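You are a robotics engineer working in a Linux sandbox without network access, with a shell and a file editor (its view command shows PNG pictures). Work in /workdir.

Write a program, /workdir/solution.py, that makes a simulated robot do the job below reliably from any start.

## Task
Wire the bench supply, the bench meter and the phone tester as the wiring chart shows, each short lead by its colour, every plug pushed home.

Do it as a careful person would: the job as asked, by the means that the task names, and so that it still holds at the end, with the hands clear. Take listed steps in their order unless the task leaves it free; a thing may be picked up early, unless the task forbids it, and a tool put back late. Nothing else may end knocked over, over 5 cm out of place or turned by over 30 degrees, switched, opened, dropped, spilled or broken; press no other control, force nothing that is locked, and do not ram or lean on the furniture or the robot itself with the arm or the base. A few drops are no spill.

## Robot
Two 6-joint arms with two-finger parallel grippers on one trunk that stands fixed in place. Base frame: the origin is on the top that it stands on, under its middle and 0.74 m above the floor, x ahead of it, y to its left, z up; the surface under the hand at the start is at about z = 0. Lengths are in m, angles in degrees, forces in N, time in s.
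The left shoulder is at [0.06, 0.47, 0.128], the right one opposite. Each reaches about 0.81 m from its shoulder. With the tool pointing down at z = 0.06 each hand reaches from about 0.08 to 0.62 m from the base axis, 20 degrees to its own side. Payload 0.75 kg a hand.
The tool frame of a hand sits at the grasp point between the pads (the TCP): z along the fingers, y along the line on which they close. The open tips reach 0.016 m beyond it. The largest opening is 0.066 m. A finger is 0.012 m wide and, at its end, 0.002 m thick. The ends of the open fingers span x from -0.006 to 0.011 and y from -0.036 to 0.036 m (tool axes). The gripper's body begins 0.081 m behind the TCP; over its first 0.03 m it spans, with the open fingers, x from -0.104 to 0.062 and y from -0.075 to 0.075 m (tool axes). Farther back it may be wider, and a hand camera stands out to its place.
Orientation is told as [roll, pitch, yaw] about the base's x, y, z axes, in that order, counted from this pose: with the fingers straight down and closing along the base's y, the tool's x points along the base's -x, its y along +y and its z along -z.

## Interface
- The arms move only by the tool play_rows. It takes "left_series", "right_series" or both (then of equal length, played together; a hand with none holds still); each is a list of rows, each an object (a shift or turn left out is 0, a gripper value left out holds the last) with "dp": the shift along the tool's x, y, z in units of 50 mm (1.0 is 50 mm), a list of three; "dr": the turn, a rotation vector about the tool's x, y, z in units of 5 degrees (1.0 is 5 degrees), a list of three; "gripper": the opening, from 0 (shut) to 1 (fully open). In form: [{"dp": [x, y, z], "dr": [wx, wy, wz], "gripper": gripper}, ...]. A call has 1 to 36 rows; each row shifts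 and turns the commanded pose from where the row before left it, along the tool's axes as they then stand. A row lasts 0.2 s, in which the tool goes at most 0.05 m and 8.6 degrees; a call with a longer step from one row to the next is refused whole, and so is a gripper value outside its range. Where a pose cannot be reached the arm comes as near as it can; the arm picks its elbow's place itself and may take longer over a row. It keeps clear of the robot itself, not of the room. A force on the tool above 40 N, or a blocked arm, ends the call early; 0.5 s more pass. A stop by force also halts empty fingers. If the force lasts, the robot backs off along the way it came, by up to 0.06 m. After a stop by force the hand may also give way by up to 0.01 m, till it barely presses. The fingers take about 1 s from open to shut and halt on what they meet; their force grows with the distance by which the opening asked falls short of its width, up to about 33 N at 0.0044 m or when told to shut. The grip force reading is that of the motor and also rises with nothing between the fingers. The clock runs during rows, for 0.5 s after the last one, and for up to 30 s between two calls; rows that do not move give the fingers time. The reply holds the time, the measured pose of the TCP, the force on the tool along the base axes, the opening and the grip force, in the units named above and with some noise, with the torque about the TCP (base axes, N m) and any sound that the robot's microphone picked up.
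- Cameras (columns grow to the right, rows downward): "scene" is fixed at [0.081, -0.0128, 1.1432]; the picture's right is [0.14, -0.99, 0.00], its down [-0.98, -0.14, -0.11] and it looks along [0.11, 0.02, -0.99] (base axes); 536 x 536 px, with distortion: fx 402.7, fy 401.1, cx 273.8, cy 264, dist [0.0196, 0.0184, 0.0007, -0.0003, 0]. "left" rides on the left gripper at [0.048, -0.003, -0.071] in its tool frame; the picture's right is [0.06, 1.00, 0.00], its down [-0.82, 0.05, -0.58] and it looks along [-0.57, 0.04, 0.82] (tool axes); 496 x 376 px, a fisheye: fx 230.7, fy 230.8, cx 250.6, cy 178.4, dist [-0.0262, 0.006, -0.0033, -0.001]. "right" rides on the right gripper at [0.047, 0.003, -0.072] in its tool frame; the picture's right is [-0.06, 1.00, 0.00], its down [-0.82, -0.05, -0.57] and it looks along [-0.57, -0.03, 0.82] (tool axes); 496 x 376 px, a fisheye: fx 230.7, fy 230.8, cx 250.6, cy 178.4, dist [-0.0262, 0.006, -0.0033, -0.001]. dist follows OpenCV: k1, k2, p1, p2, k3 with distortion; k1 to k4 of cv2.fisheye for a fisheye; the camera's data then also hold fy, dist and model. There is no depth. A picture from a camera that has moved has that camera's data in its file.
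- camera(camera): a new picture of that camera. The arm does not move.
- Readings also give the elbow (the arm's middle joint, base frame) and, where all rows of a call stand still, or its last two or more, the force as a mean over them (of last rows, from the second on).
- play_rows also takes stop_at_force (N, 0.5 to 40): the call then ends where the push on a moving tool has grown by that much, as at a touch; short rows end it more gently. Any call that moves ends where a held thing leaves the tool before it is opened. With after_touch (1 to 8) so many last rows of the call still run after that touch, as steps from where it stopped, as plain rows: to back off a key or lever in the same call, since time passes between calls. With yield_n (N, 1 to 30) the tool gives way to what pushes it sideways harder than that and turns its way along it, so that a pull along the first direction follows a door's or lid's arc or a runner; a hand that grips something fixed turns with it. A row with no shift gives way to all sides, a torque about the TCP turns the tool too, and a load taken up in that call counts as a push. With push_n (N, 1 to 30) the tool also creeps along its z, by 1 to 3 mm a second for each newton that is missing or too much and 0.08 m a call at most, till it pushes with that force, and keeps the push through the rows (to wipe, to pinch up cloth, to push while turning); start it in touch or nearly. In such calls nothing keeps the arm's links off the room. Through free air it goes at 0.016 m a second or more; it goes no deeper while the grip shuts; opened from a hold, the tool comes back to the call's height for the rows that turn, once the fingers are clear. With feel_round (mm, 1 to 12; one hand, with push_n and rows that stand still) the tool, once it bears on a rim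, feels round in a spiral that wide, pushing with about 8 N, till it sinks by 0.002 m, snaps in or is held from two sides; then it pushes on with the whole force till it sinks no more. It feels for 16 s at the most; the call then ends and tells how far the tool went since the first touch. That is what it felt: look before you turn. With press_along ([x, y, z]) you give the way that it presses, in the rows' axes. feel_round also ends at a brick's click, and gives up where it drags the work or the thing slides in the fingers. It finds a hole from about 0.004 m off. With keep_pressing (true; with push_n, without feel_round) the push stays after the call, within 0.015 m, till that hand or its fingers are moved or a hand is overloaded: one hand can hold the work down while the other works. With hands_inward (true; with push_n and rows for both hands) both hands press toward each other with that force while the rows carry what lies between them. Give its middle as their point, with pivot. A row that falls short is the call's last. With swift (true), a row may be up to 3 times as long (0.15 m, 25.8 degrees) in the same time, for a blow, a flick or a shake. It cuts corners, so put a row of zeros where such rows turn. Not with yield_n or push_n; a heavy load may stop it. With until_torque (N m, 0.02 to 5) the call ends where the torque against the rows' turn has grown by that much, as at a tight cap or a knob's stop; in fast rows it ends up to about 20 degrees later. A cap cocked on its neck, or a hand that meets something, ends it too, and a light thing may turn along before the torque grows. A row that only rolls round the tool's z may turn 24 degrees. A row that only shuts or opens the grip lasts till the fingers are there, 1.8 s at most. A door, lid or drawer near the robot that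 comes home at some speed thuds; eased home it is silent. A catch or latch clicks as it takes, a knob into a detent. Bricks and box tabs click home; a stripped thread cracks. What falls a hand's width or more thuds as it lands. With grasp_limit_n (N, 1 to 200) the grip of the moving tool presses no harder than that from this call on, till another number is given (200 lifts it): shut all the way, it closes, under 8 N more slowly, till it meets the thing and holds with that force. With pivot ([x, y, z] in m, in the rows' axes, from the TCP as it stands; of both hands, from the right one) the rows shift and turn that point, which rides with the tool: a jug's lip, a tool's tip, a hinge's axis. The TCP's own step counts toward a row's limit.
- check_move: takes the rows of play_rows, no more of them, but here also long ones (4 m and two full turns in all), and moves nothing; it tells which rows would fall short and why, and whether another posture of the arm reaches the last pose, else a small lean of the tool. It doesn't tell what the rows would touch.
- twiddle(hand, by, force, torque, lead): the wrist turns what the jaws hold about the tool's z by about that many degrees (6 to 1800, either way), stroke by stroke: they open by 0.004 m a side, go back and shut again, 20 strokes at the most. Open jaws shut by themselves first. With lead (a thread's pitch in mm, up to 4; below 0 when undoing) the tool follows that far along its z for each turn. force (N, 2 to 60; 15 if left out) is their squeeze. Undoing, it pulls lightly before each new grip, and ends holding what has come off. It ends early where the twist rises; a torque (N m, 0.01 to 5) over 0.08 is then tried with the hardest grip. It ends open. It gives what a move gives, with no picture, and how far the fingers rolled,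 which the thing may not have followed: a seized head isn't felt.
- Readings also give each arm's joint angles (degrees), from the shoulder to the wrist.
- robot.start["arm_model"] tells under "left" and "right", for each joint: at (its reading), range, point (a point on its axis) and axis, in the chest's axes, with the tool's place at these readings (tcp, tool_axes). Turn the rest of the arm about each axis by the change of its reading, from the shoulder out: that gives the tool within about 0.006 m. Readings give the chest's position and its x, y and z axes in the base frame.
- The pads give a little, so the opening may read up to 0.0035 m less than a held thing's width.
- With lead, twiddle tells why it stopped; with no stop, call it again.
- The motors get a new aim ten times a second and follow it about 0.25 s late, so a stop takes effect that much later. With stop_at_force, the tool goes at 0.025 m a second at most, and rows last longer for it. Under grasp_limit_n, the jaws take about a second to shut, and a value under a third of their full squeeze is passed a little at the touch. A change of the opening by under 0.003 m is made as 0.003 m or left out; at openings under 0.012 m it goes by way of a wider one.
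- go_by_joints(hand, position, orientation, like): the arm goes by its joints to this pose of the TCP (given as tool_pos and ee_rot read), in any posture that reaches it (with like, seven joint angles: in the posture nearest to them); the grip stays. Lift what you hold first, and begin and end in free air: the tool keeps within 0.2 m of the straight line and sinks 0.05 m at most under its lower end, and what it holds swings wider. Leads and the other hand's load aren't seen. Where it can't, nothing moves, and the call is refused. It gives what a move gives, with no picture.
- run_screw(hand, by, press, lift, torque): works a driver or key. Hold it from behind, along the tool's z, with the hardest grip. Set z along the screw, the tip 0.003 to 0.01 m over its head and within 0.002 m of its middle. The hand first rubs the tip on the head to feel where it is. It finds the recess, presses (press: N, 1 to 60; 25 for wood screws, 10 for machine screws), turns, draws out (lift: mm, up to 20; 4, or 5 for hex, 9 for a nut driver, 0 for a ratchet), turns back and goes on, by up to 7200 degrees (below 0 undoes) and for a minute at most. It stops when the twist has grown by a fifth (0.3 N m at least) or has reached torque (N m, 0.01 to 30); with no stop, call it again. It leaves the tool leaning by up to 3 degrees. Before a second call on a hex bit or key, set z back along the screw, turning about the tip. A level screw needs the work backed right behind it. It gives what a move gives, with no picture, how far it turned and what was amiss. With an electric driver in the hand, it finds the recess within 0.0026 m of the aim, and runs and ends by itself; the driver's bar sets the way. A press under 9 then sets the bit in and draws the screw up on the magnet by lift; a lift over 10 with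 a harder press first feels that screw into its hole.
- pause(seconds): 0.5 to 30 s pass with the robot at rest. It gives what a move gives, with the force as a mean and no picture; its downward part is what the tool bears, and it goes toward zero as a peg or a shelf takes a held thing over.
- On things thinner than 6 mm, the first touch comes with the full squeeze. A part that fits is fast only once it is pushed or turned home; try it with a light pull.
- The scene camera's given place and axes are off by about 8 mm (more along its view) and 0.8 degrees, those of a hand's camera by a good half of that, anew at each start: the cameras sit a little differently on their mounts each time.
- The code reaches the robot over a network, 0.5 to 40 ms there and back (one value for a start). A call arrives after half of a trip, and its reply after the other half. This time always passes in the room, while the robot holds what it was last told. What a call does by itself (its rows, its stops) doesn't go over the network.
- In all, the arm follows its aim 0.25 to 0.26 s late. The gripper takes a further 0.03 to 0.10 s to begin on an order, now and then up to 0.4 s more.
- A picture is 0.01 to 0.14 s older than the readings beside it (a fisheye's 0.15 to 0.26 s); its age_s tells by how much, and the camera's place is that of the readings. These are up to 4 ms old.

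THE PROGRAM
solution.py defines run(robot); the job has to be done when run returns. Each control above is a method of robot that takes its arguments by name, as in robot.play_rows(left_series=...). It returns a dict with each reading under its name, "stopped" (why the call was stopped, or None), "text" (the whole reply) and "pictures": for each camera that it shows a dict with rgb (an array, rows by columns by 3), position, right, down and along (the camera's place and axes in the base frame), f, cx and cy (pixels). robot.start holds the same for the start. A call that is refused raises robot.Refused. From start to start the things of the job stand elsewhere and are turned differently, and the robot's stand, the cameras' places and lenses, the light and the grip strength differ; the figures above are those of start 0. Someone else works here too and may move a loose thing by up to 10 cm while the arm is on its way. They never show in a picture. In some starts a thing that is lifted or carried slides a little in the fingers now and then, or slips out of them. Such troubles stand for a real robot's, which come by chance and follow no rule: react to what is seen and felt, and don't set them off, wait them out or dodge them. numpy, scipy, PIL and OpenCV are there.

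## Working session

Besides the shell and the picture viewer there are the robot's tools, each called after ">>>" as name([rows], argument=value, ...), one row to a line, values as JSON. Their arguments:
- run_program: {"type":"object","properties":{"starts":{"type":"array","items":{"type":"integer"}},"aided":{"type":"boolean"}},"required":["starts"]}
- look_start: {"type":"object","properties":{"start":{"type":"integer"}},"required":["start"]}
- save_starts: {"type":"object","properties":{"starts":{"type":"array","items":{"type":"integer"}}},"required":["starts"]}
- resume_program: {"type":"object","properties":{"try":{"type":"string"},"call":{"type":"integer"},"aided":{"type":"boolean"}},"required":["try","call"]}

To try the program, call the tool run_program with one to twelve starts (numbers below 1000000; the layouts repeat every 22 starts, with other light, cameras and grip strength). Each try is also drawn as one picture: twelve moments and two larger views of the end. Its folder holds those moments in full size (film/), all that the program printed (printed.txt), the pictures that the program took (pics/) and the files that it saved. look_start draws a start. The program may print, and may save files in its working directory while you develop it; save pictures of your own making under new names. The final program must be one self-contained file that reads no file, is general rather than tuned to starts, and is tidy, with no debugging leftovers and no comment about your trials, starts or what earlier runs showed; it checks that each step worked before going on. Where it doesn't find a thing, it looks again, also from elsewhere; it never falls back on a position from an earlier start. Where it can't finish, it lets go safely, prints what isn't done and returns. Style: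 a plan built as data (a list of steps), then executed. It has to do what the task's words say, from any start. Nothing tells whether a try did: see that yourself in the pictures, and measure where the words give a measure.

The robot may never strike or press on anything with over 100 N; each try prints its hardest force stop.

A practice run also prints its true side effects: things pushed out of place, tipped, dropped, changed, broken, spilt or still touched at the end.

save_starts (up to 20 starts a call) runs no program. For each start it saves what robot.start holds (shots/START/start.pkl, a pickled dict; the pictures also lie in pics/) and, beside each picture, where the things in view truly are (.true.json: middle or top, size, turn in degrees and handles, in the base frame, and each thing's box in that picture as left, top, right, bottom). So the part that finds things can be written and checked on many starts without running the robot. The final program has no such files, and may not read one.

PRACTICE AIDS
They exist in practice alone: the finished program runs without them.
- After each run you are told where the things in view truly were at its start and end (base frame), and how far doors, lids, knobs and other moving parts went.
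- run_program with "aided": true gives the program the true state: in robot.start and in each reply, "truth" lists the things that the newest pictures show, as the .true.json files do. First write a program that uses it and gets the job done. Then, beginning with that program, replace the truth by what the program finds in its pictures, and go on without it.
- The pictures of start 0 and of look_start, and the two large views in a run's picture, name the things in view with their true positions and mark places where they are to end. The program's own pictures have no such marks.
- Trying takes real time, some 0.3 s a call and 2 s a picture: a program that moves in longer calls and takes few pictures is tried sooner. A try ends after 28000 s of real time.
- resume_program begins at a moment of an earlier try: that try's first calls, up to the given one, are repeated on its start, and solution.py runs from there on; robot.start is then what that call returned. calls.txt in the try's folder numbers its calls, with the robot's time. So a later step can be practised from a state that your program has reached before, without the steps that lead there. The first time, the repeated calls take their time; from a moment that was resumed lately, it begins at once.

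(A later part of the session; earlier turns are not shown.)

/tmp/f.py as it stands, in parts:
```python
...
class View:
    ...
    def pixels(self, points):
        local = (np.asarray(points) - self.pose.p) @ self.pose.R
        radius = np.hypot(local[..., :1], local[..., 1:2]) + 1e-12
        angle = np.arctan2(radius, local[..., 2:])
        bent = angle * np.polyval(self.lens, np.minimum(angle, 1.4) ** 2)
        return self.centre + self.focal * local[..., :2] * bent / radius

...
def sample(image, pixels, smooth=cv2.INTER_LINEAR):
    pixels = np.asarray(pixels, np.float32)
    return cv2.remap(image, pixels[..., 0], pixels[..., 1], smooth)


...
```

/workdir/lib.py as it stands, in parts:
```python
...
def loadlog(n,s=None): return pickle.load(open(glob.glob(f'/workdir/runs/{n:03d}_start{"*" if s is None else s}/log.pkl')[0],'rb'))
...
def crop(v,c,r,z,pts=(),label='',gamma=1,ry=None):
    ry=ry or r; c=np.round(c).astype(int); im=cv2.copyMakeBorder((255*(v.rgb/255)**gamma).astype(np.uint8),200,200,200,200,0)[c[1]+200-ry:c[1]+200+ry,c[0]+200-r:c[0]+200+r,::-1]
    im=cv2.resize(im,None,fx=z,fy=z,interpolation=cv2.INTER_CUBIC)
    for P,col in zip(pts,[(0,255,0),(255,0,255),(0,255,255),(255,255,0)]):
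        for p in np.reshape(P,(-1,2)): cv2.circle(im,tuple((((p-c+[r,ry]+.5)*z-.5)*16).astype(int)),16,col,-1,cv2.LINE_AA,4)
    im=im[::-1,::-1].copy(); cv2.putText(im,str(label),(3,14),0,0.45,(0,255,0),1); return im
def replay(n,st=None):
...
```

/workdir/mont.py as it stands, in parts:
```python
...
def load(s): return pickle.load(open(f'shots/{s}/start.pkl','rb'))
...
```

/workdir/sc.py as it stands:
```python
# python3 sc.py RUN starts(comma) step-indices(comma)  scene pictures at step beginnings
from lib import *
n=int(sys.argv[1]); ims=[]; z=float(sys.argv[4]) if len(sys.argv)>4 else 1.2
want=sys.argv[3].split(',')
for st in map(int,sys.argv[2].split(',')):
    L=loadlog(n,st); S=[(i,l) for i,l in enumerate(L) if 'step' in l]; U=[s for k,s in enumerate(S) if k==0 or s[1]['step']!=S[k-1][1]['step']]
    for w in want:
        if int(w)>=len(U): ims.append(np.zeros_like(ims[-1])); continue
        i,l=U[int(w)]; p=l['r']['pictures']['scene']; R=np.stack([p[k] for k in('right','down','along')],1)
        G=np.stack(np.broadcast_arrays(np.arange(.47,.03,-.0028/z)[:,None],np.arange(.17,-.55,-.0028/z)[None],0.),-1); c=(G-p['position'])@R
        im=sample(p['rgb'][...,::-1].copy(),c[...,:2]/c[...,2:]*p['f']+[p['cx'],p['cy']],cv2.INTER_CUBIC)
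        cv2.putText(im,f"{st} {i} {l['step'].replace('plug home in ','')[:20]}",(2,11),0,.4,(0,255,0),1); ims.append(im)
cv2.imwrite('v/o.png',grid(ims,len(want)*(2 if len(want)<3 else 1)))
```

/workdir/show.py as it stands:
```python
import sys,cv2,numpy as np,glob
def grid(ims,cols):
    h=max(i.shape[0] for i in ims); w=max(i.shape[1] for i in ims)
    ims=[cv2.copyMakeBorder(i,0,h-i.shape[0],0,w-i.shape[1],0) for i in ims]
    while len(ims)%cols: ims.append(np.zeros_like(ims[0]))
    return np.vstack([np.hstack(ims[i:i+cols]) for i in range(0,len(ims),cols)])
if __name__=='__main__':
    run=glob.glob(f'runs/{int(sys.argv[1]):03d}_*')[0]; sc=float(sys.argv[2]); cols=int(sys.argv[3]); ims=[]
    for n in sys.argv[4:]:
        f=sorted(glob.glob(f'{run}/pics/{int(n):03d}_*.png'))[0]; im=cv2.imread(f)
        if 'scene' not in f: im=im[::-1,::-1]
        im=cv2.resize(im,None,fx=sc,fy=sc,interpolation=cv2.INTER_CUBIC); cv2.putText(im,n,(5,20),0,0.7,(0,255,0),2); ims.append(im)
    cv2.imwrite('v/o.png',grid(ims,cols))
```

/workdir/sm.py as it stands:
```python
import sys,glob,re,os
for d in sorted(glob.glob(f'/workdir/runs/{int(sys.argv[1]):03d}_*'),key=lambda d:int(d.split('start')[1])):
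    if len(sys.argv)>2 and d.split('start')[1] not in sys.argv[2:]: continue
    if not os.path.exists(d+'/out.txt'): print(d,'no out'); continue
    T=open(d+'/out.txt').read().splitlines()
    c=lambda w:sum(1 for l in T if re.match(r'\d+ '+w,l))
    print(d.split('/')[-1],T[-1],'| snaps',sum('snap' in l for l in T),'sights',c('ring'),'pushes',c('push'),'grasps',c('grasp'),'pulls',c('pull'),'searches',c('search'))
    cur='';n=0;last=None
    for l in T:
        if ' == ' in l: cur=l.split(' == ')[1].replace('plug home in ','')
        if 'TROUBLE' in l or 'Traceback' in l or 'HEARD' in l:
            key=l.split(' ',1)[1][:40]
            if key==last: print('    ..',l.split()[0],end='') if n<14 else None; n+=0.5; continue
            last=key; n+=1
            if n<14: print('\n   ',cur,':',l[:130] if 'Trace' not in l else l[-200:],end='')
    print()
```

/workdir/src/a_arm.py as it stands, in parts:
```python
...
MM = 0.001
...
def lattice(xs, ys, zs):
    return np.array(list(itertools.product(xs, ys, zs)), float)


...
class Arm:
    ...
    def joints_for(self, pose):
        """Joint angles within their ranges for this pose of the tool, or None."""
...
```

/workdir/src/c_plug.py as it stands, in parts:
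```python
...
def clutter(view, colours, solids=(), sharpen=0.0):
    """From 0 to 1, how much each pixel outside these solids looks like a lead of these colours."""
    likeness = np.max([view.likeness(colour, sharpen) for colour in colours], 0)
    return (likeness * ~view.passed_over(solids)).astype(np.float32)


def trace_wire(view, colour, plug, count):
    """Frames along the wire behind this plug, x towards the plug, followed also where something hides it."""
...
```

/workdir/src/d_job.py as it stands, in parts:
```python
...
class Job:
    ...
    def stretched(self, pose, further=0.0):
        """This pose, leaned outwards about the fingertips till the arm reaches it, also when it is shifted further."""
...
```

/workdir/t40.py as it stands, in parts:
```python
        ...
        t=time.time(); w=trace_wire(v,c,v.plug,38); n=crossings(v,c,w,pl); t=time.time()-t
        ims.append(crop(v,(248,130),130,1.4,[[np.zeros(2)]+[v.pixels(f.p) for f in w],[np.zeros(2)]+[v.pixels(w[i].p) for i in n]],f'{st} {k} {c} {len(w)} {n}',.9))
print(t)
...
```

>>> run_program(starts=[116,117,120,121,122,123,124,125,128,129,130,131])

```text
start 116: the program ran to its end; ended at 1331 s after 926 calls; force stops 0; side effects: none; picture: runs/024_start116/film.png
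truly, at the start (base frame, m): short yellow lead middle [0.128, -0.011, 0.003]; yellow test plug middle [0.229, 0.054, 0.006], turned -85.0 degrees; yellow test plug middle [0.239, -0.058, 0.006], turned -85.0 degrees; short blue lead middle [0.185, -0.133, 0.003]; blue test plug middle [0.304, -0.123, 0.006], turned -113.0 degrees; blue test plug middle [0.26, -0.232, 0.006], turned -113.0 degrees; short red lead middle [0.174, -0.252, 0.003]; red test plug middle [0.25, -0.16, 0.006], turned -69.0 degrees; red test plug middle [0.299, -0.276, 0.006], turned -77.0 degrees; short black lead middle [0.241, -0.455, 0.003]; black test plug middle [0.318, -0.363, 0.006], turned -67.0 degrees; black test plug middle [0.361, -0.466, 0.006], turned -67.0 degrees; teal sleeve middle [0.326, 0.485, 0.027], turned -78.0 degrees; steel cradle middle [0.326, 0.37, 0.012], turned -90.0 degrees; power bank leaflet middle [0.575, 0.37, 0.133], turned -90.0 degrees; black cell shell middle [0.221, 0.48, 0.018], turned -82.0 degrees
truly, at the end (base frame, m): short yellow lead middle [0.306, -0.168, 0.02]; yellow test plug middle [0.396, -0.049, 0.032], turned -90.0 degrees; yellow test plug middle [0.396, -0.288, 0.032], turned -90.0 degrees; short blue lead middle [0.294, -0.277, 0.014]; blue test plug middle [0.395, -0.201, 0.032], turned -90.0 degrees; blue test plug middle [0.395, -0.358, 0.032], turned -90.0 degrees; short red lead middle [0.348, -0.126, 0.031]; red test plug middle [0.395, -0.009, 0.032], turned -89.0 degrees; red test plug middle [0.395, -0.131, 0.032], turned -90.0 degrees; short black lead middle [0.293, -0.243, 0.014]; black test plug middle [0.395, -0.166, 0.032], turned -90.0 degrees; black test plug middle [0.395, -0.323, 0.032], turned -90.0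 degrees; teal sleeve middle [0.326, 0.485, 0.027], turned -78.0 degrees; steel cradle middle [0.326, 0.37, 0.012], turned -90.0 degrees; power bank leaflet middle [0.575, 0.37, 0.133], turned -90.0 degrees; black cell shell middle [0.221, 0.48, 0.018], turned -82.0 degrees
All four leads are wired as the chart shows, with every plug home.

start 117: the program ran to its end; ended at 1328 s after 940 calls; force stops 0; side effects: none; picture: runs/024_start117/film.png
truly, at the start (base frame, m): short yellow lead middle [0.194, 0.017, 0.003]; yellow test plug middle [0.314, 0.028, 0.006], turned -113.0 degrees; yellow test plug middle [0.271, -0.076, 0.006], turned -113.0 degrees; short blue lead middle [0.183, -0.197, 0.003]; blue test plug middle [0.281, -0.127, 0.006], turned -82.0 degrees; blue test plug middle [0.296, -0.238, 0.006], turned -83.0 degrees; short red lead middle [0.201, -0.26, 0.003]; red test plug middle [0.29, -0.177, 0.006], turned -72.0 degrees; red test plug middle [0.318, -0.286, 0.006], turned -76.0 degrees; short black lead middle [0.312, -0.464, 0.003]; black test plug middle [0.416, -0.402, 0.006], turned -87.0 degrees; black test plug middle [0.422, -0.514, 0.006], turned -87.0 degrees; teal sleeve middle [0.326, 0.485, 0.027], turned -78.0 degrees; power bank leaflet middle [0.575, 0.37, 0.133], turned -90.0 degrees; steel cradle middle [0.326, 0.37, 0.012], turned -90.0 degrees; phone tester middle [0.46, -0.309, 0.047], turned -88.0 degrees
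truly, at the end (base frame, m): short yellow lead middle [0.3, -0.167, 0.019]; yellow test plug middle [0.395, -0.062, 0.032], turned -90.0 degrees; yellow test plug middle [0.395, -0.273, 0.032], turned -90.0 degrees; short blue lead middle [0.293, -0.273, 0.013]; blue test plug middle [0.395, -0.207, 0.032], turned -91.0 degrees; blue test plug middle [0.395, -0.343, 0.032], turned -90.0 degrees; short red lead middle [0.347, -0.135, 0.032]; red test plug middle [0.395, -0.022, 0.032], turned -89.0 degrees; red test plug middle [0.395, -0.137, 0.032], turned -90.0 degrees; short black lead middle [0.292, -0.242, 0.014]; black test plug middle [0.395, -0.172, 0.032], turned -91.0 degrees; black test plug middle [0.395, -0.308, 0.032], turned -90.0 degrees; teal sleeve middle [0.326, 0.485, 0.027], turned -78.0 degrees; power bank leaflet middle [0.575, 0.37, 0.133], turned -90.0 degrees; steel cradle middle [0.326, 0.37, 0.012], turned -90.0 degrees; phone tester middle [0.462, -0.308, 0.047], turned -90.0 degrees
All four leads are wired as the chart shows, with every plug home.

start 120: the program ran to its end; ended at 1154 s after 853 calls; force stops 0; side effects: none; picture: runs/024_start120/film.png
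truly, at the start (base frame, m): short yellow lead middle [0.223, 0.104, 0.003]; yellow test plug middle [0.342, 0.117, 0.006], turned -111.0 degrees; yellow test plug middle [0.302, 0.013, 0.006], turned -111.0 degrees; short blue lead middle [0.19, -0.093, 0.004]; blue test plug middle [0.291, -0.027, 0.006], turned -84.0 degrees; blue test plug middle [0.302, -0.139, 0.006], turned -84.0 degrees; short red lead middle [0.171, -0.134, 0.003]; red test plug middle [0.283, -0.088, 0.006], turned -94.0 degrees; red test plug middle [0.272, -0.2, 0.006], turned -95.0 degrees; short black lead middle [0.258, -0.423, 0.003]; black test plug middle [0.349, -0.343, 0.006], turned -76.0 degrees; black test plug middle [0.376, -0.452, 0.006], turned -76.0 degrees; teal sleeve middle [0.326, 0.485, 0.027], turned -78.0 degrees; power bank leaflet middle [0.575, 0.37, 0.133], turned -90.0 degrees; phone tester middle [0.461, -0.305, 0.047], turned -90.0 degrees; steel cradle middle [0.326, 0.37, 0.012], turned -90.0 degrees
truly, at the end (base frame, m): short yellow lead middle [0.3, -0.163, 0.019]; yellow test plug middle [0.395, -0.055, 0.032], turned -90.0 degrees; yellow test plug middle [0.395, -0.27, 0.032], turned -90.0 degrees; short blue lead middle [0.291, -0.272, 0.016]; blue test plug middle [0.395, -0.205, 0.032], turned -90.0 degrees; blue test plug middle [0.395, -0.34, 0.032], turned -90.0 degrees; short red lead middle [0.291, -0.077, 0.015]; red test plug middle [0.395, -0.015, 0.032], turned -90.0 degrees; red test plug middle [0.395, -0.135, 0.032], turned -90.0 degrees; short black lead middle [0.292, -0.237, 0.015]; black test plug middle [0.395, -0.17, 0.032], turned -90.0 degrees; black test plug middle [0.395, -0.305, 0.032], turned -90.0 degrees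; teal sleeve middle [0.326, 0.485, 0.027], turned -78.0 degrees; power bank leaflet middle [0.575, 0.37, 0.133], turned -90.0 degrees; phone tester middle [0.462, -0.305, 0.047], turned -90.0 degrees; steel cradle middle [0.326, 0.37, 0.012], turned -90.0 degrees
All four leads are wired as the chart shows, with every plug home.

start 121: the program ran to its end; ended at 1217 s after 868 calls; force stops 0; side effects: none; picture: runs/024_start121/film.png
truly, at the start (base frame, m): short yellow lead middle [0.199, 0.112, 0.003]; yellow test plug middle [0.318, 0.138, 0.006], turned -107.0 degrees; yellow test plug middle [0.285, 0.03, 0.006], turned -107.0 degrees; short blue lead middle [0.227, -0.094, 0.003]; blue test plug middle [0.32, -0.018, 0.006], turned -78.0 degrees; blue test plug middle [0.343, -0.127, 0.006], turned -78.0 degrees; short red lead middle [0.216, -0.286, 0.004]; red test plug middle [0.269, -0.179, 0.006], turned -54.0 degrees; red test plug middle [0.336, -0.268, 0.006], turned -54.0 degrees; short black lead middle [0.241, -0.345, 0.003]; black test plug middle [0.36, -0.322, 0.006], turned -107.0 degrees; black test plug middle [0.328, -0.429, 0.006], turned -107.0 degrees; teal sleeve middle [0.326, 0.485, 0.027], turned -78.0 degrees; black cell shell middle [0.221, 0.48, 0.018], turned -82.0 degrees; steel cradle middle [0.326, 0.37, 0.012], turned -90.0 degrees; orange button middle [0.211, 0.37, 0.006], turned -90.0 degrees
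truly, at the end (base frame, m): short yellow lead middle [0.3, -0.164, 0.02]; yellow test plug middle [0.395, -0.053, 0.032], turned -90.0 degrees; yellow test plug middle [0.395, -0.27, 0.032], turned -90.0 degrees; short blue lead middle [0.292, -0.27, 0.015]; blue test plug middle [0.395, -0.208, 0.032], turned -90.0 degrees; blue test plug middle [0.395, -0.34, 0.032], turned -90.0 degrees; short red lead middle [0.291, -0.079, 0.015]; red test plug middle [0.395, -0.013, 0.032], turned -90.0 degrees; red test plug middle [0.395, -0.138, 0.032], turned -90.0 degrees; short black lead middle [0.291, -0.237, 0.016]; black test plug middle [0.395, -0.173, 0.032], turned -90.0 degrees; black test plug middle [0.395, -0.305, 0.032], turned -90.0 degrees; teal sleeve middle [0.326, 0.485, 0.027], turned -78.0 degrees; black cell shell middle [0.221, 0.48, 0.018], turned -82.0 degrees; steel cradle middle [0.326, 0.37, 0.012], turned -90.0 degrees; orange button middle [0.211, 0.37, 0.006], turned -90.0 degrees
All four leads are wired as the chart shows, with every plug home.

start 122: the program ran to its end; ended at 1292 s after 911 calls; force stops 0; side effects: none; picture: runs/024_start122/film.png
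truly, at the start (base frame, m): short yellow lead middle [0.216, 0.027, 0.003]; yellow test plug middle [0.282, 0.128, 0.006], turned -61.0 degrees; yellow test plug middle [0.337, 0.03, 0.006], turned -61.0 degrees; short blue lead middle [0.223, -0.101, 0.003]; blue test plug middle [0.322, -0.033, 0.006], turned -83.0 degrees; blue test plug middle [0.335, -0.145, 0.006], turned -83.0 degrees; short red lead middle [0.203, -0.199, 0.003]; red test plug middle [0.264, -0.095, 0.006], turned -58.0 degrees; red test plug middle [0.323, -0.19, 0.006], turned -58.0 degrees; short black lead middle [0.341, -0.462, 0.003]; black test plug middle [0.445, -0.4, 0.006], turned -86.0 degrees; black test plug middle [0.452, -0.512, 0.006], turned -86.0 degrees; teal sleeve middle [0.326, 0.485, 0.027], turned -78.0 degrees; steel cradle middle [0.326, 0.37, 0.012], turned -90.0 degrees; power bank leaflet middle [0.575, 0.37, 0.133], turned -90.0 degrees; black cell shell middle [0.221, 0.48, 0.018], turned -82.0 degrees
truly, at the end (base frame, m): short yellow lead middle [0.301, -0.168, 0.024]; yellow test plug middle [0.395, -0.055, 0.032], turned -90.0 degrees; yellow test plug middle [0.395, -0.276, 0.032], turned -90.0 degrees; short blue lead middle [0.29, -0.273, 0.015]; blue test plug middle [0.391, -0.202, 0.032], turned -93.0 degrees; blue test plug middle [0.395, -0.346, 0.032], turned -90.0 degrees; short red lead middle [0.29, -0.073, 0.016]; red test plug middle [0.395, -0.015, 0.032], turned -90.0 degrees; red test plug middle [0.394, -0.132, 0.032], turned -93.0 degrees; short black lead middle [0.297, -0.257, 0.02]; black test plug middle [0.393, -0.167, 0.032], turned 87.0 degrees; black test plug middle [0.395, -0.311, 0.032], turned -90.0 degrees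; teal sleeve middle [0.326, 0.485, 0.027], turned -78.0 degrees; steel cradle middle [0.326, 0.37, 0.012], turned -90.0 degrees; power bank leaflet middle [0.575, 0.37, 0.133], turned -90.0 degrees; black cell shell middle [0.221, 0.48, 0.018], turned -82.0 degrees
All four leads are wired as the chart shows, with every plug home.

start 123: the program ran to its end; ended at 1501 s after 1049 calls; force stops 0; side effects: none; picture: runs/024_start123/film.png
truly, at the start (base frame, m): short yellow lead middle [0.212, -0.065, 0.003]; yellow test plug middle [0.332, -0.044, 0.006], turned -107.0 degrees; yellow test plug middle [0.295, -0.151, 0.006], turned -106.0 degrees; short blue lead middle [0.185, -0.149, 0.003]; blue test plug middle [0.294, -0.097, 0.006], turned -92.0 degrees; blue test plug middle [0.289, -0.209, 0.006], turned -92.0 degrees; short red lead middle [0.23, -0.286, 0.004]; red test plug middle [0.346, -0.253, 0.006], turned -103.0 degrees; red test plug middle [0.322, -0.363, 0.006], turned -101.0 degrees; short black lead middle [0.201, -0.318, 0.003]; black test plug middle [0.328, -0.305, 0.006], turned -104.0 degrees; black test plug middle [0.275, -0.404, 0.006], turned -112.0 degrees; teal sleeve middle [0.326, 0.435, 0.027], turned -78.0 degrees; steel cradle middle [0.326, 0.32, 0.012], turned -90.0 degrees; power bank leaflet middle [0.575, 0.32, 0.133], turned -90.0 degrees; black cell shell middle [0.221, 0.43, 0.018], turned -82.0 degrees
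truly, at the end (base frame, m): short yellow lead middle [0.341, -0.228, 0.028]; yellow test plug middle [0.395, -0.336, 0.032], turned -90.0 degrees; yellow test plug middle [0.395, -0.105, 0.032], turned -90.0 degrees; short blue lead middle [0.293, -0.328, 0.015]; blue test plug middle [0.395, -0.255, 0.032], turned -90.0 degrees; blue test plug middle [0.395, -0.406, 0.032], turned -90.0 degrees; short red lead middle [0.291, -0.132, 0.017]; red test plug middle [0.395, -0.065, 0.032], turned -90.0 degrees; red test plug middle [0.395, -0.185, 0.032], turned -90.0 degrees; short black lead middle [0.293, -0.296, 0.015]; black test plug middle [0.395, -0.22, 0.032], turned -90.0 degrees; black test plug middle [0.395, -0.371, 0.032], turned -90.0 degrees; phone tester middle [0.462, -0.371, 0.047], turned -90.0 degrees; teal sleeve middle [0.326, 0.435, 0.027], turned -78.0 degrees; bench supply middle [0.462, -0.22, 0.04], turned -90.0 degrees; steel cradle middle [0.326, 0.32, 0.012], turned -90.0 degrees
Not done: hand clear (a pose is out of reach).

start 124: the program ran to its end; ended at 1219 s after 869 calls; force stops 0; side effects: none; picture: runs/024_start124/film.png
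truly, at the start (base frame, m): short yellow lead middle [0.128, -0.064, 0.003]; yellow test plug middle [0.224, 0.009, 0.006], turned -82.0 degrees; yellow test plug middle [0.241, -0.101, 0.006], turned -79.0 degrees; short blue lead middle [0.227, -0.105, 0.003]; blue test plug middle [0.303, -0.016, 0.006], turned -69.0 degrees; blue test plug middle [0.351, -0.116, 0.006], turned -72.0 degrees; short red lead middle [0.244, -0.126, 0.003]; red test plug middle [0.353, -0.068, 0.006], turned -89.0 degrees; red test plug middle [0.349, -0.181, 0.006], turned -89.0 degrees; short black lead middle [0.253, -0.423, 0.003]; black test plug middle [0.372, -0.407, 0.006], turned -110.0 degrees; black test plug middle [0.334, -0.512, 0.006], turned -110.0 degrees; teal sleeve middle [0.326, 0.485, 0.027], turned -78.0 degrees; black cell shell middle [0.221, 0.48, 0.018], turned -82.0 degrees; steel cradle middle [0.326, 0.37, 0.012], turned -90.0 degrees; orange button middle [0.211, 0.37, 0.006], turned -90.0 degrees
truly, at the end (base frame, m): short yellow lead middle [0.301, -0.161, 0.02]; yellow test plug middle [0.395, -0.05, 0.032], turned -90.0 degrees; yellow test plug middle [0.395, -0.27, 0.032], turned -90.0 degrees; short blue lead middle [0.292, -0.272, 0.015]; blue test plug middle [0.395, -0.205, 0.032], turned -90.0 degrees; blue test plug middle [0.395, -0.34, 0.032], turned -90.0 degrees; short red lead middle [0.291, -0.074, 0.015]; red test plug middle [0.395, -0.01, 0.032], turned -90.0 degrees; red test plug middle [0.395, -0.135, 0.032], turned -90.0 degrees; short black lead middle [0.292, -0.236, 0.015]; black test plug middle [0.395, -0.17, 0.032], turned -90.0 degrees; black test plug middle [0.395, -0.305, 0.032], turned -90.0 degrees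; teal sleeve middle [0.326, 0.485, 0.027], turned -78.0 degrees; black cell shell middle [0.221, 0.48, 0.018], turned -82.0 degrees; steel cradle middle [0.326, 0.37, 0.012], turned -90.0 degrees; orange button middle [0.211, 0.37, 0.006], turned -90.0 degrees
All four leads are wired as the chart shows, with every plug home.

start 125: the program ran to its end; ended at 1415 s after 1000 calls; force stops 0; side effects: none; picture: runs/024_start125/film.png
truly, at the start (base frame, m): short yellow lead middle [0.176, -0.049, 0.003]; yellow test plug middle [0.268, 0.028, 0.006], turned -79.0 degrees; yellow test plug middle [0.292, -0.082, 0.006], turned -79.0 degrees; short blue lead middle [0.222, -0.083, 0.003]; blue test plug middle [0.334, -0.04, 0.006], turned -96.0 degrees; blue test plug middle [0.322, -0.151, 0.006], turned -96.0 degrees; short red lead middle [0.201, -0.212, 0.003]; red test plug middle [0.327, -0.186, 0.006], turned -101.0 degrees; red test plug middle [0.281, -0.293, 0.006], turned -104.0 degrees; short black lead middle [0.167, -0.309, 0.003]; black test plug middle [0.256, -0.225, 0.006], turned -76.0 degrees; black test plug middle [0.283, -0.335, 0.006], turned -76.0 degrees; teal sleeve middle [0.326, 0.485, 0.027], turned -78.0 degrees; power bank leaflet middle [0.575, 0.37, 0.133], turned -90.0 degrees; steel cradle middle [0.326, 0.37, 0.012], turned -90.0 degrees; phone tester middle [0.458, -0.319, 0.047], turned -94.0 degrees
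truly, at the end (base frame, m): short yellow lead middle [0.303, -0.171, 0.02]; yellow test plug middle [0.395, -0.056, 0.032], turned -90.0 degrees; yellow test plug middle [0.395, -0.286, 0.032], turned -90.0 degrees; short blue lead middle [0.294, -0.269, 0.021]; blue test plug middle [0.395, -0.205, 0.032], turned 88.0 degrees; blue test plug middle [0.395, -0.356, 0.032], turned 90.0 degrees; short red lead middle [0.292, -0.085, 0.013]; red test plug middle [0.395, -0.016, 0.032], turned -90.0 degrees; red test plug middle [0.395, -0.135, 0.032], turned -90.0 degrees; short black lead middle [0.293, -0.244, 0.015]; black test plug middle [0.395, -0.17, 0.032], turned -90.0 degrees; black test plug middle [0.395, -0.321, 0.032], turned -90.0 degrees; teal sleeve middle [0.326, 0.485, 0.027], turned -78.0 degrees; power bank leaflet middle [0.575, 0.37, 0.133], turned -90.0 degrees; steel cradle middle [0.326, 0.37, 0.012], turned -90.0 degrees; phone tester middle [0.462, -0.321, 0.047], turned -90.0 degrees
All four leads are wired as the chart shows, with every plug home.

start 128: the program ran to its end; ended at 1425 s after 997 calls; force stops 0; side effects: none; picture: runs/024_start128/film.png
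truly, at the start (base frame, m): short yellow lead middle [0.136, -0.049, 0.003]; yellow test plug middle [0.246, 0.001, 0.006], turned -93.0 degrees; yellow test plug middle [0.24, -0.111, 0.006], turned -94.0 degrees; short blue lead middle [0.222, -0.098, 0.003]; blue test plug middle [0.333, -0.05, 0.006], turned -94.0 degrees; blue test plug middle [0.324, -0.162, 0.006], turned -94.0 degrees; short red lead middle [0.208, -0.243, 0.003]; red test plug middle [0.322, -0.204, 0.006], turned -99.0 degrees; red test plug middle [0.305, -0.315, 0.006], turned -99.0 degrees; short black lead middle [0.253, -0.47, 0.003]; black test plug middle [0.316, -0.368, 0.006], turned -59.0 degrees; black test plug middle [0.373, -0.464, 0.006], turned -59.0 degrees; teal sleeve middle [0.326, 0.485, 0.027], turned -78.0 degrees; black cell shell middle [0.221, 0.48, 0.018], turned -82.0 degrees; steel cradle middle [0.326, 0.37, 0.012], turned -90.0 degrees; orange button middle [0.211, 0.37, 0.006], turned -90.0 degrees
truly, at the end (base frame, m): short yellow lead middle [0.3, -0.166, 0.02]; yellow test plug middle [0.395, -0.061, 0.032], turned -91.0 degrees; yellow test plug middle [0.395, -0.273, 0.032], turned -90.0 degrees; short blue lead middle [0.292, -0.273, 0.015]; blue test plug middle [0.395, -0.205, 0.032], turned -90.0 degrees; blue test plug middle [0.395, -0.343, 0.032], turned -90.0 degrees; short red lead middle [0.291, -0.077, 0.015]; red test plug middle [0.395, -0.021, 0.032], turned -90.0 degrees; red test plug middle [0.395, -0.135, 0.032], turned -90.0 degrees; short black lead middle [0.292, -0.238, 0.015]; black test plug middle [0.395, -0.17, 0.032], turned -90.0 degrees; black test plug middle [0.395, -0.308, 0.032], turned -90.0 degrees; teal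 sleeve middle [0.326, 0.485, 0.027], turned -78.0 degrees; black cell shell middle [0.221, 0.48, 0.018], turned -82.0 degrees; steel cradle middle [0.326, 0.37, 0.012], turned -90.0 degrees; orange button middle [0.211, 0.37, 0.006], turned -90.0 degrees
All four leads are wired as the chart shows, with every plug home.

start 129: the program ran to its end; ended at 1489 s after 1039 calls; force stops 0; side effects: none; picture: runs/024_start129/film.png
truly, at the start (base frame, m): short yellow lead middle [0.21, -0.003, 0.003]; yellow test plug middle [0.327, 0.021, 0.006], turned -105.0 degrees; yellow test plug middle [0.298, -0.087, 0.006], turned -108.0 degrees; short blue lead middle [0.203, -0.06, 0.003]; blue test plug middle [0.317, -0.021, 0.006], turned -99.0 degrees; blue test plug middle [0.3, -0.132, 0.006], turned -99.0 degrees; short red lead middle [0.197, -0.195, 0.003]; red test plug middle [0.317, -0.187, 0.006], turned -114.0 degrees; red test plug middle [0.272, -0.29, 0.006], turned -114.0 degrees; short black lead middle [0.211, -0.281, 0.003]; black test plug middle [0.326, -0.244, 0.006], turned -100.0 degrees; black test plug middle [0.307, -0.355, 0.006], turned -100.0 degrees; teal sleeve middle [0.326, 0.485, 0.027], turned -78.0 degrees; steel cradle middle [0.326, 0.37, 0.012], turned -90.0 degrees; power bank leaflet middle [0.575, 0.37, 0.133], turned -90.0 degrees; black cell shell middle [0.221, 0.48, 0.018], turned -82.0 degrees
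truly, at the end (base frame, m): short yellow lead middle [0.3, -0.164, 0.018]; yellow test plug middle [0.395, -0.058, 0.032], turned -90.0 degrees; yellow test plug middle [0.395, -0.27, 0.032], turned -90.0 degrees; short blue lead middle [0.291, -0.272, 0.016]; blue test plug middle [0.395, -0.206, 0.032], turned -90.0 degrees; blue test plug middle [0.395, -0.34, 0.032], turned -90.0 degrees; short red lead middle [0.291, -0.076, 0.016]; red test plug middle [0.395, -0.019, 0.032], turned -90.0 degrees; red test plug middle [0.395, -0.136, 0.032], turned -90.0 degrees; short black lead middle [0.292, -0.237, 0.015]; black test plug middle [0.395, -0.171, 0.032], turned -90.0 degrees; black test plug middle [0.395, -0.305, 0.032], turned -90.0 degrees; teal sleeve middle [0.326, 0.485, 0.027], turned -78.0 degrees; steel cradle middle [0.326, 0.37, 0.012], turned -90.0 degrees; power bank leaflet middle [0.575, 0.37, 0.133], turned -90.0 degrees; black cell shell middle [0.221, 0.48, 0.018], turned -82.0 degrees
All four leads are wired as the chart shows, with every plug home.

start 130: the program ran to its end; ended at 1450 s after 1020 calls; force stops 0; side effects: none; picture: runs/024_start130/film.png
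truly, at the start (base frame, m): short yellow lead middle [0.189, -0.096, 0.003]; yellow test plug middle [0.278, -0.015, 0.006], turned -76.0 degrees; yellow test plug middle [0.306, -0.124, 0.006], turned -76.0 degrees; short blue lead middle [0.188, -0.148, 0.003]; blue test plug middle [0.3, -0.09, 0.006], turned -86.0 degrees; blue test plug middle [0.29, -0.201, 0.006], turned -88.0 degrees; short red lead middle [0.246, -0.28, 0.003]; red test plug middle [0.358, -0.236, 0.006], turned -96.0 degrees; red test plug middle [0.346, -0.347, 0.006], turned -96.0 degrees; short black lead middle [0.3, -0.468, 0.003]; black test plug middle [0.42, -0.457, 0.006], turned -112.0 degrees; black test plug middle [0.378, -0.561, 0.006], turned -112.0 degrees; teal sleeve middle [0.326, 0.435, 0.027], turned -78.0 degrees; phone tester middle [0.449, -0.353, 0.047], turned -90.0 degrees; power bank leaflet middle [0.575, 0.32, 0.133], turned -90.0 degrees; bench supply middle [0.461, -0.22, 0.04], turned -90.0 degrees
truly, at the end (base frame, m): short yellow lead middle [0.3, -0.212, 0.019]; yellow test plug middle [0.395, -0.105, 0.032], turned -90.0 degrees; yellow test plug middle [0.395, -0.319, 0.032], turned -90.0 degrees; short blue lead middle [0.298, -0.301, 0.017]; blue test plug middle [0.395, -0.255, 0.032], turned -90.0 degrees; blue test plug middle [0.395, -0.389, 0.032], turned 90.0 degrees; short red lead middle [0.291, -0.127, 0.015]; red test plug middle [0.395, -0.065, 0.032], turned -90.0 degrees; red test plug middle [0.395, -0.185, 0.032], turned -90.0 degrees; short black lead middle [0.311, -0.287, 0.017]; black test plug middle [0.395, -0.22, 0.032], turned 90.0 degrees; black test plug middle [0.395, -0.354, 0.032], turned 90.0 degrees; teal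 sleeve middle [0.326, 0.435, 0.027], turned -78.0 degrees; phone tester middle [0.462, -0.354, 0.047], turned -90.0 degrees; power bank leaflet middle [0.575, 0.32, 0.133], turned -90.0 degrees; bench supply middle [0.462, -0.22, 0.04], turned -90.0 degrees
All four leads are wired as the chart shows, with every plug home.

start 131: the program ran to its end; ended at 1203 s after 868 calls; force stops 0; side effects: none; picture: runs/024_start131/film.png
truly, at the start (base frame, m): short yellow lead middle [0.238, 0.037, 0.003]; yellow test plug middle [0.357, 0.06, 0.006], turned -107.0 degrees; yellow test plug middle [0.324, -0.047, 0.006], turned -107.0 degrees; short blue lead middle [0.251, -0.221, 0.003]; blue test plug middle [0.357, -0.16, 0.006], turned -89.0 degrees; blue test plug middle [0.358, -0.271, 0.006], turned -88.0 degrees; short red lead middle [0.245, -0.258, 0.003]; red test plug middle [0.357, -0.204, 0.006], turned -90.0 degrees; red test plug middle [0.348, -0.316, 0.006], turned -91.0 degrees; short black lead middle [0.257, -0.445, 0.003]; black test plug middle [0.348, -0.365, 0.006], turned -76.0 degrees; black test plug middle [0.374, -0.474, 0.006], turned -76.0 degrees; phone tester middle [0.457, -0.364, 0.047], turned -91.0 degrees; teal sleeve middle [0.326, 0.435, 0.027], turned -78.0 degrees; power bank leaflet middle [0.575, 0.32, 0.133], turned -90.0 degrees; steel cradle middle [0.326, 0.32, 0.012], turned -90.0 degrees
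truly, at the end (base frame, m): short yellow lead middle [0.302, -0.217, 0.019]; yellow test plug middle [0.395, -0.105, 0.032], turned -90.0 degrees; yellow test plug middle [0.395, -0.33, 0.032], turned -90.0 degrees; short blue lead middle [0.292, -0.325, 0.015]; blue test plug middle [0.395, -0.255, 0.032], turned -90.0 degrees; blue test plug middle [0.395, -0.4, 0.032], turned -90.0 degrees; short red lead middle [0.291, -0.127, 0.015]; red test plug middle [0.395, -0.065, 0.032], turned -90.0 degrees; red test plug middle [0.395, -0.185, 0.032], turned -90.0 degrees; short black lead middle [0.292, -0.292, 0.015]; black test plug middle [0.395, -0.22, 0.032], turned -90.0 degrees; black test plug middle [0.395, -0.365, 0.032], turned -90.0 degrees; phone tester middle [0.462, -0.365, 0.047], turned -90.0 degrees; teal sleeve middle [0.326, 0.435, 0.027], turned -78.0 degrees; power bank leaflet middle [0.575, 0.32, 0.133], turned -90.0 degrees; steel cradle middle [0.326, 0.32, 0.012], turned -90.0 degrees
All four leads are wired as the chart shows, with every plug home.
```

```bash
cd /workdir && cp -r src src_bak024 && python3 sm.py 24 | cut -c1-170 | grep -v '^$'; python3 - <<'E'
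from lib import *
L=loadlog(24,123); print(L[0]['r']['right_tool_pos'],L[0]['r']['right_joint angles'], np.round(L[0]['r']['arm_model']['right']['range']).tolist())
E
python3 sc.py 24 116,117,123,125 2,5,9,10,11,12,14 1
```

```text
024_start116 926 END real s 1588 cpu 59 | snaps 8 sights 16 pushes 116 grasps 13 pulls 0 searches 14
024_start117 940 END real s 1574 cpu 61 | snaps 8 sights 16 pushes 111 grasps 13 pulls 1 searches 15
024_start120 853 END real s 1372 cpu 56 | snaps 8 sights 16 pushes 94 grasps 11 pulls 0 searches 13
024_start121 868 END real s 1413 cpu 57 | snaps 8 sights 16 pushes 103 grasps 12 pulls 1 searches 14
024_start122 911 END real s 1469 cpu 64 | snaps 8 sights 16 pushes 104 grasps 13 pulls 1 searches 17
024_start123 1049 END real s 1745 cpu 72 | snaps 8 sights 16 pushes 99 grasps 17 pulls 3 searches 21
    yellow tester + : 846 TROUBLE stopped in row 8 (right hand): the held thing left the tool; the commanded pose is now the measured one
    hand clear : 1036 TROUBLE a pose is out of reach    .. 1041    .. 1046
024_start124 869 END real s 1430 cpu 57 | snaps 8 sights 16 pushes 98 grasps 12 pulls 0 searches 13
024_start125 1000 END real s 1626 cpu 67 | snaps 8 sights 16 pushes 104 grasps 16 pulls 2 searches 16
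024_start128 997 END real s 1632 cpu 63 | snaps 8 sights 18 pushes 117 grasps 14 pulls 0 searches 15
    blue supply ID : 729 TROUBLE the plug lies badly in the fingers
024_start129 1039 END real s 1725 cpu 63 | snaps 8 sights 16 pushes 144 grasps 16 pulls 1 searches 15
024_start130 1020 END real s 1667 cpu 72 | snaps 8 sights 16 pushes 100 grasps 15 pulls 3 searches 29
024_start131 868 END real s 1457 cpu 63 | snaps 8 sights 16 pushes 101 grasps 11 pulls 0 searches 13
[0.2578, -0.33, 0.3768] [35.3, -14.8, 0.0, 76.3, 0.0, 119.1, 35.3] [[-175.0, 175.0], [-104.0, 70.0], [0.0, 0.0], [2.0, 178.0], [-175.0, 175.0], [-105.0, 126.0], [-175.0, 175.0]]
```

View /workdir/v/o.png

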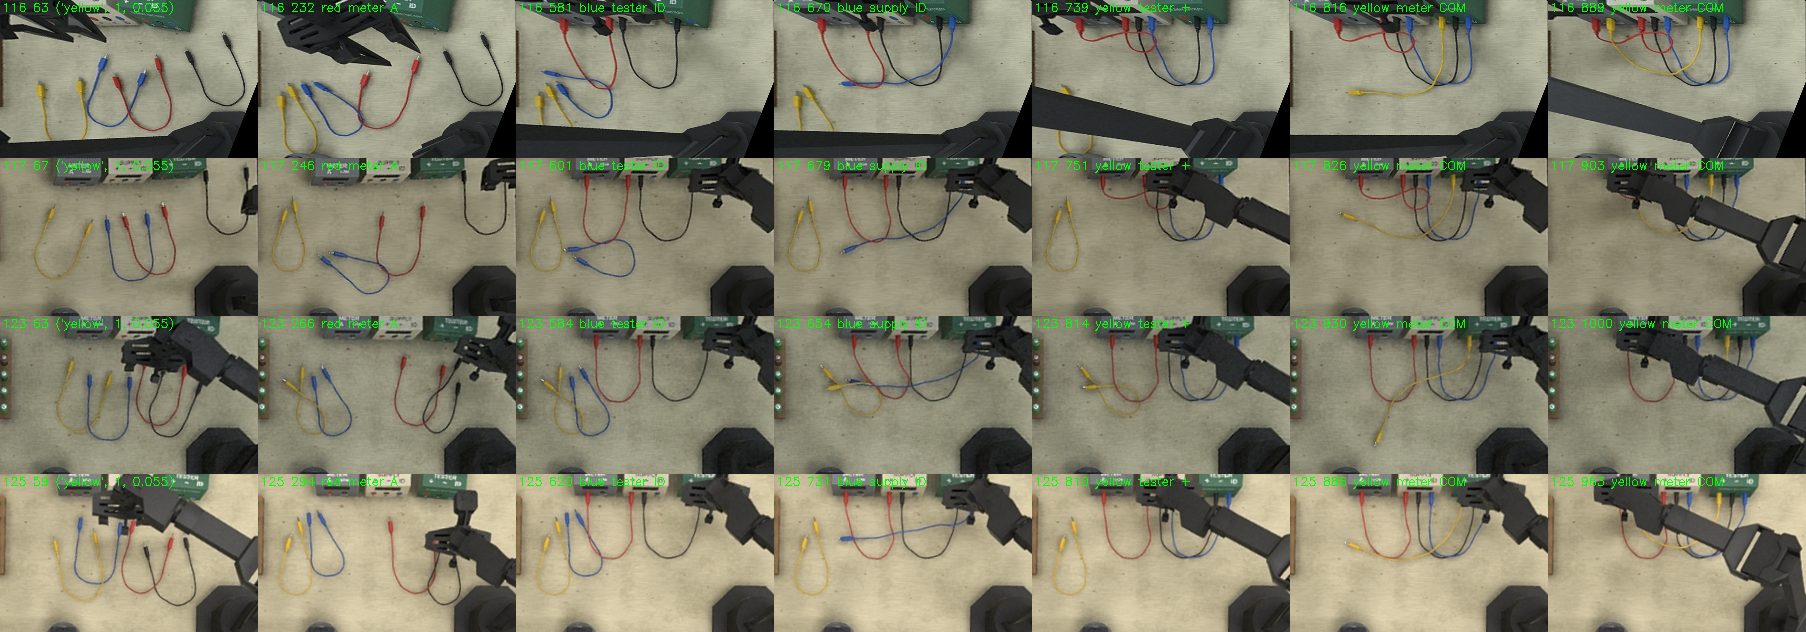

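```bash
cd /workdir && for a in "116 581 740" "117 601 752" "123 654 931" "130 400 800"; do set -- $a; echo "--- $1"; awk -v a=$2 -v b=$3 '$1>=a && $1<=b' runs/024_start$1/out.txt | grep -E '==|search|wire|pull|spot|high|TROUBLE' | cut -c1-100; done
```

```text
--- 116
581 == blue plug home in tester ID
589 search blue [([0.262, 0.088], 79), ([0.227, 0.052], 35)]
593 wire blue 37 [35, 36]
597 wire blue 39 []
614 high 0.21
670 == blue plug home in supply ID
678 search blue [([0.231, -0.023], 92)]
682 wire blue 36 []
739 == yellow plug home in tester +
--- 117
601 == blue plug home in tester ID
609 search blue [([0.186, -0.001], 58), ([0.212, 0.026], 95)]
613 wire blue 39 []
617 wire blue 39 [22, 23, 24]
634 high 0.21
679 == blue plug home in supply ID
687 search blue [([0.207, -0.027], 112)]
691 wire blue 37 [8, 9, 10, 11]
751 == yellow plug home in tester +
--- 123
654 == blue plug home in supply ID
662 search blue []
666 search blue []
670 search blue []
674 search blue [([0.284, -0.056], 76)]
678 wire blue 39 []
686 pull blue 16 60 False
690 spot blue [0.284 -0.056] 76 to [0.33 -0.148] 60
709 search blue [([0.334, -0.151], 48)]
713 wire blue 38 []
721 pull blue 14 48 False
725 spot blue [0.334 -0.151] 48 to [0.33 -0.136] 60
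744 search blue [([0.331, -0.143], 50)]
748 wire blue 38 []
814 == yellow plug home in tester +
822 search yellow [([0.316, 0.016], 40), ([0.265, 0.006], 95)]
826 wire yellow 39 []
830 wire yellow 39 [10, 34]
846 TROUBLE stopped in row 8 (right hand): the held thing left the tool; the commanded pose is now t
851 == yellow plug home in tester +
859 search yellow [([0.299, 0.003], 38), ([0.243, -0.005], 103)]
863 wire yellow 39 []
867 wire yellow 39 [9, 10, 32, 33]
883 high 0.21
930 == yellow plug home in meter COM
--- 130
402 pull black 28 96 True
408 spot black [0.431 -0.467] -23 to [0.358 -0.511] -40
426 search black [([0.304, -0.52], -88), ([0.361, -0.506], -43)]
430 wire black 39 []
434 wire black 39 []
488 == black plug home in tester -
496 search black [([0.279, -0.357], -98)]
500 wire black 39 []
565 == blue plug home in tester ID
573 search blue [([0.358, -0.007], 9), ([0.345, -0.038], 27)]
577 wire blue 38 [14]
581 wire blue 39 [7, 8, 9, 10, 11, 12, 13, 14]
581 pull blue 29 92 False
585 spot blue [0.345 -0.038] 27 to [0.35 -0.043] 0
608 search blue [([0.337, -0.093], -22), ([0.302, -0.004], 53)]
612 wire blue 39 []
616 wire blue 39 [5, 6]
632 high 0.21
675 == blue plug home in supply ID
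683 search blue []
687 search blue []
691 search blue []
695 search blue []
699 search blue []
703 search blue []
707 search blue []
711 search blue []
715 search blue []
719 search blue []
723 search blue []
727 search blue []
731 search blue []
739 search blue [([0.301, -0.042], 69)]
743 wire blue 39 []
747 pull blue 17 64 False
751 spot blue [0.301 -0.042] 69 to [0.326 -0.139] 80
769 search blue [([0.334, -0.133], 41)]
773 wire blue 39 []
```

```bash
cd /workdir && python3 - <<'E'
from lib import *
ims=[]
for st,ks,p in ((130,(683,687,691,739,743,747),(.295,-.055,.01)),(123,(662,666,670,674,682,686),(.28,-.07,.01)),(123,(709,721,822,830,834,838),(.31,-.03,.01))):
    L,V,T=replay(24,st)
    for k in ks:
        k=min(V,key=lambda j:abs(j-k)); q=p if k not in(709,721) else (.33,-.16,.01)
        ims.append(crop(V[k],np.clip(V[k].pixels(q),0,[495,375]),75,2,(),f'{st} {k}',.8))
cv2.imwrite('v/o.png',grid(ims,6))
E
awk '$1>=830 && $1<=850' runs/024_start123/out.txt | cut -c1-100
```

```text
830 wire yellow 39 [10, 34]
838 examine yellow 2 0.99 [314.9 16.1 6.5 6.5 3.6 40.]
838 grips 0 0.1
844 grasp [-0.4 -0.1 -0.3 0.1 1. 0.4] 1.8
846 TROUBLE stopped in row 8 (right hand): the held thing left the tool; the commanded pose is now t
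```

View /workdir/v/o.png

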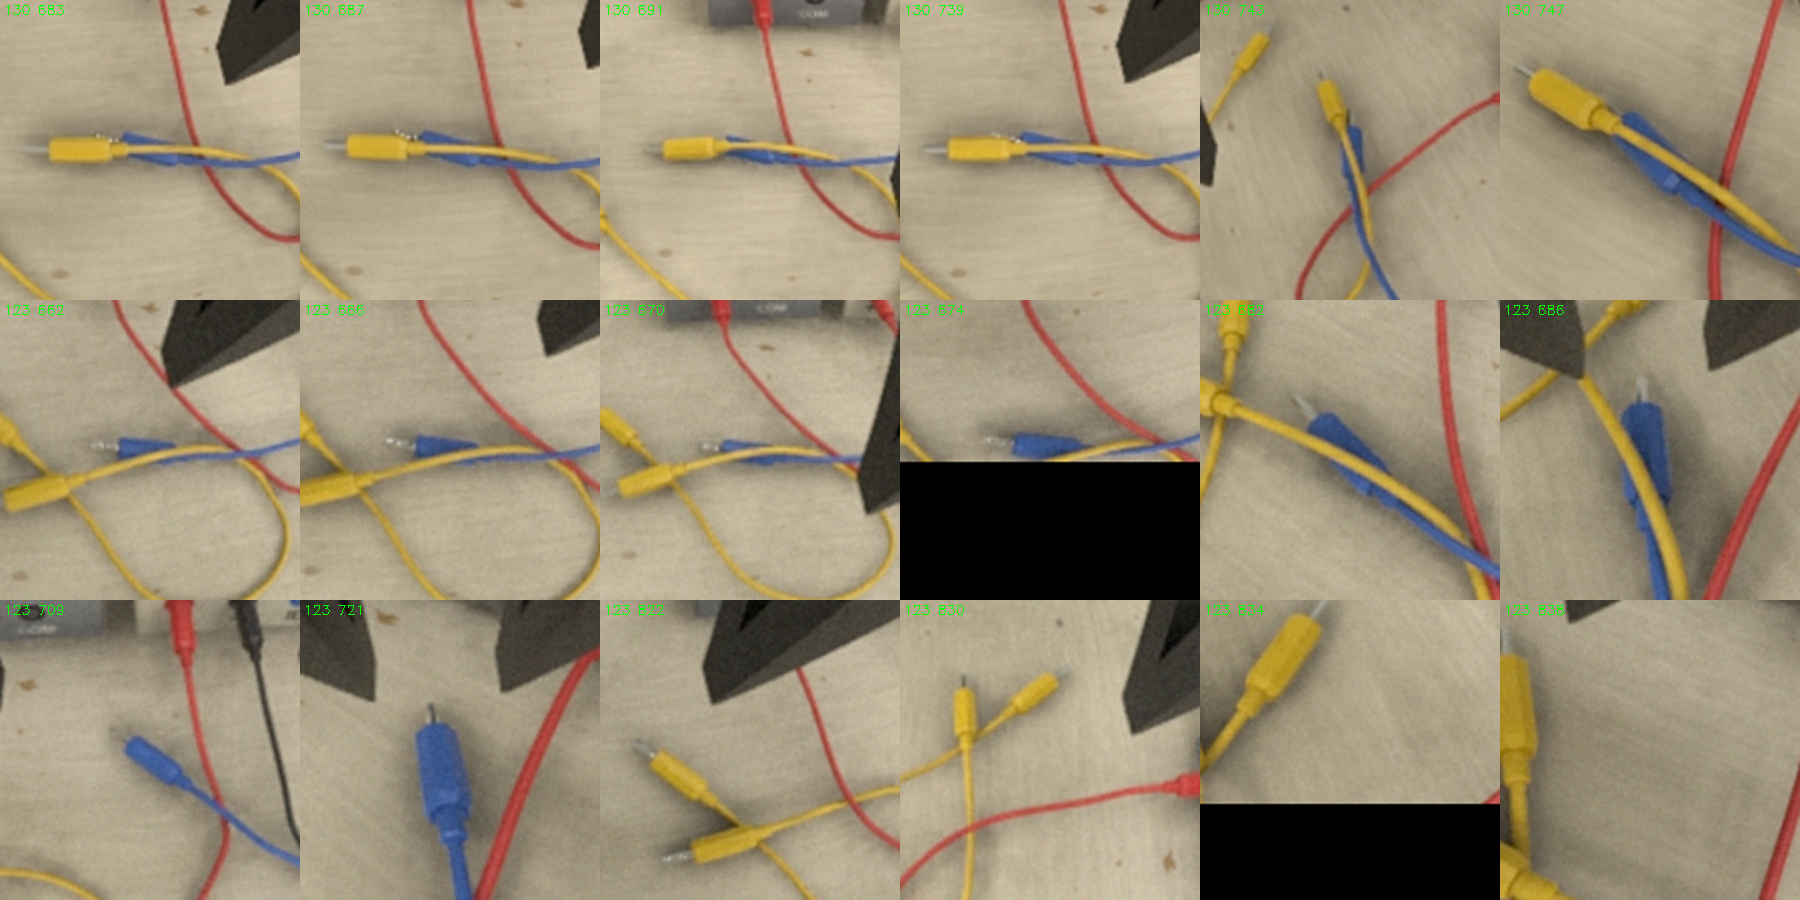

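```bash
cd /workdir && python3 - <<'E'
from lib import *
L,V,T=replay(24,116); v=V[682]; w=trace_wire(v,'blue',v.plug,38); P=v.pixels([f.p for f in w])
ims=[crop(v,P[12],80,4,[P],'682',.8),crop(v,P[12],80,4,(),'682',.8),crop(V[678],V[678].pixels(w[12].p),80,4,(),'678',.8)]
cv2.imwrite('v/o.png',grid(ims,3))
pixels = v.pixels([frame(lattice(np.arange(4), [-1, 0, 1], [0]) * MM) for frame in w])
own, over = (sample(clutter(v, some, sharpen=1), pixels).reshape(len(w), 4, 3).max(2) for some in (['blue'], ['red','black']))
for i in range(len(w)):
    if own[i].min()<.8 or over[i].max()>.2: print(i,own[i].round(2),over[i].round(2))
bad=[]
for f in sorted(glob.glob('shots/*/start.pkl')):
    class R: start=pickle.load(open(f,'rb'))
    j=Job(R); bad.append((j.arm.joints_for(j.rest) is None, j.arm.joints_for(j.stretched(j.rest)) is None))
print(np.sum(bad,0),len(bad))
E
```

```text
0 [1. 1. 1. 1.] [0.01 0.04 0.09 0.49]
[1 0] 52
```

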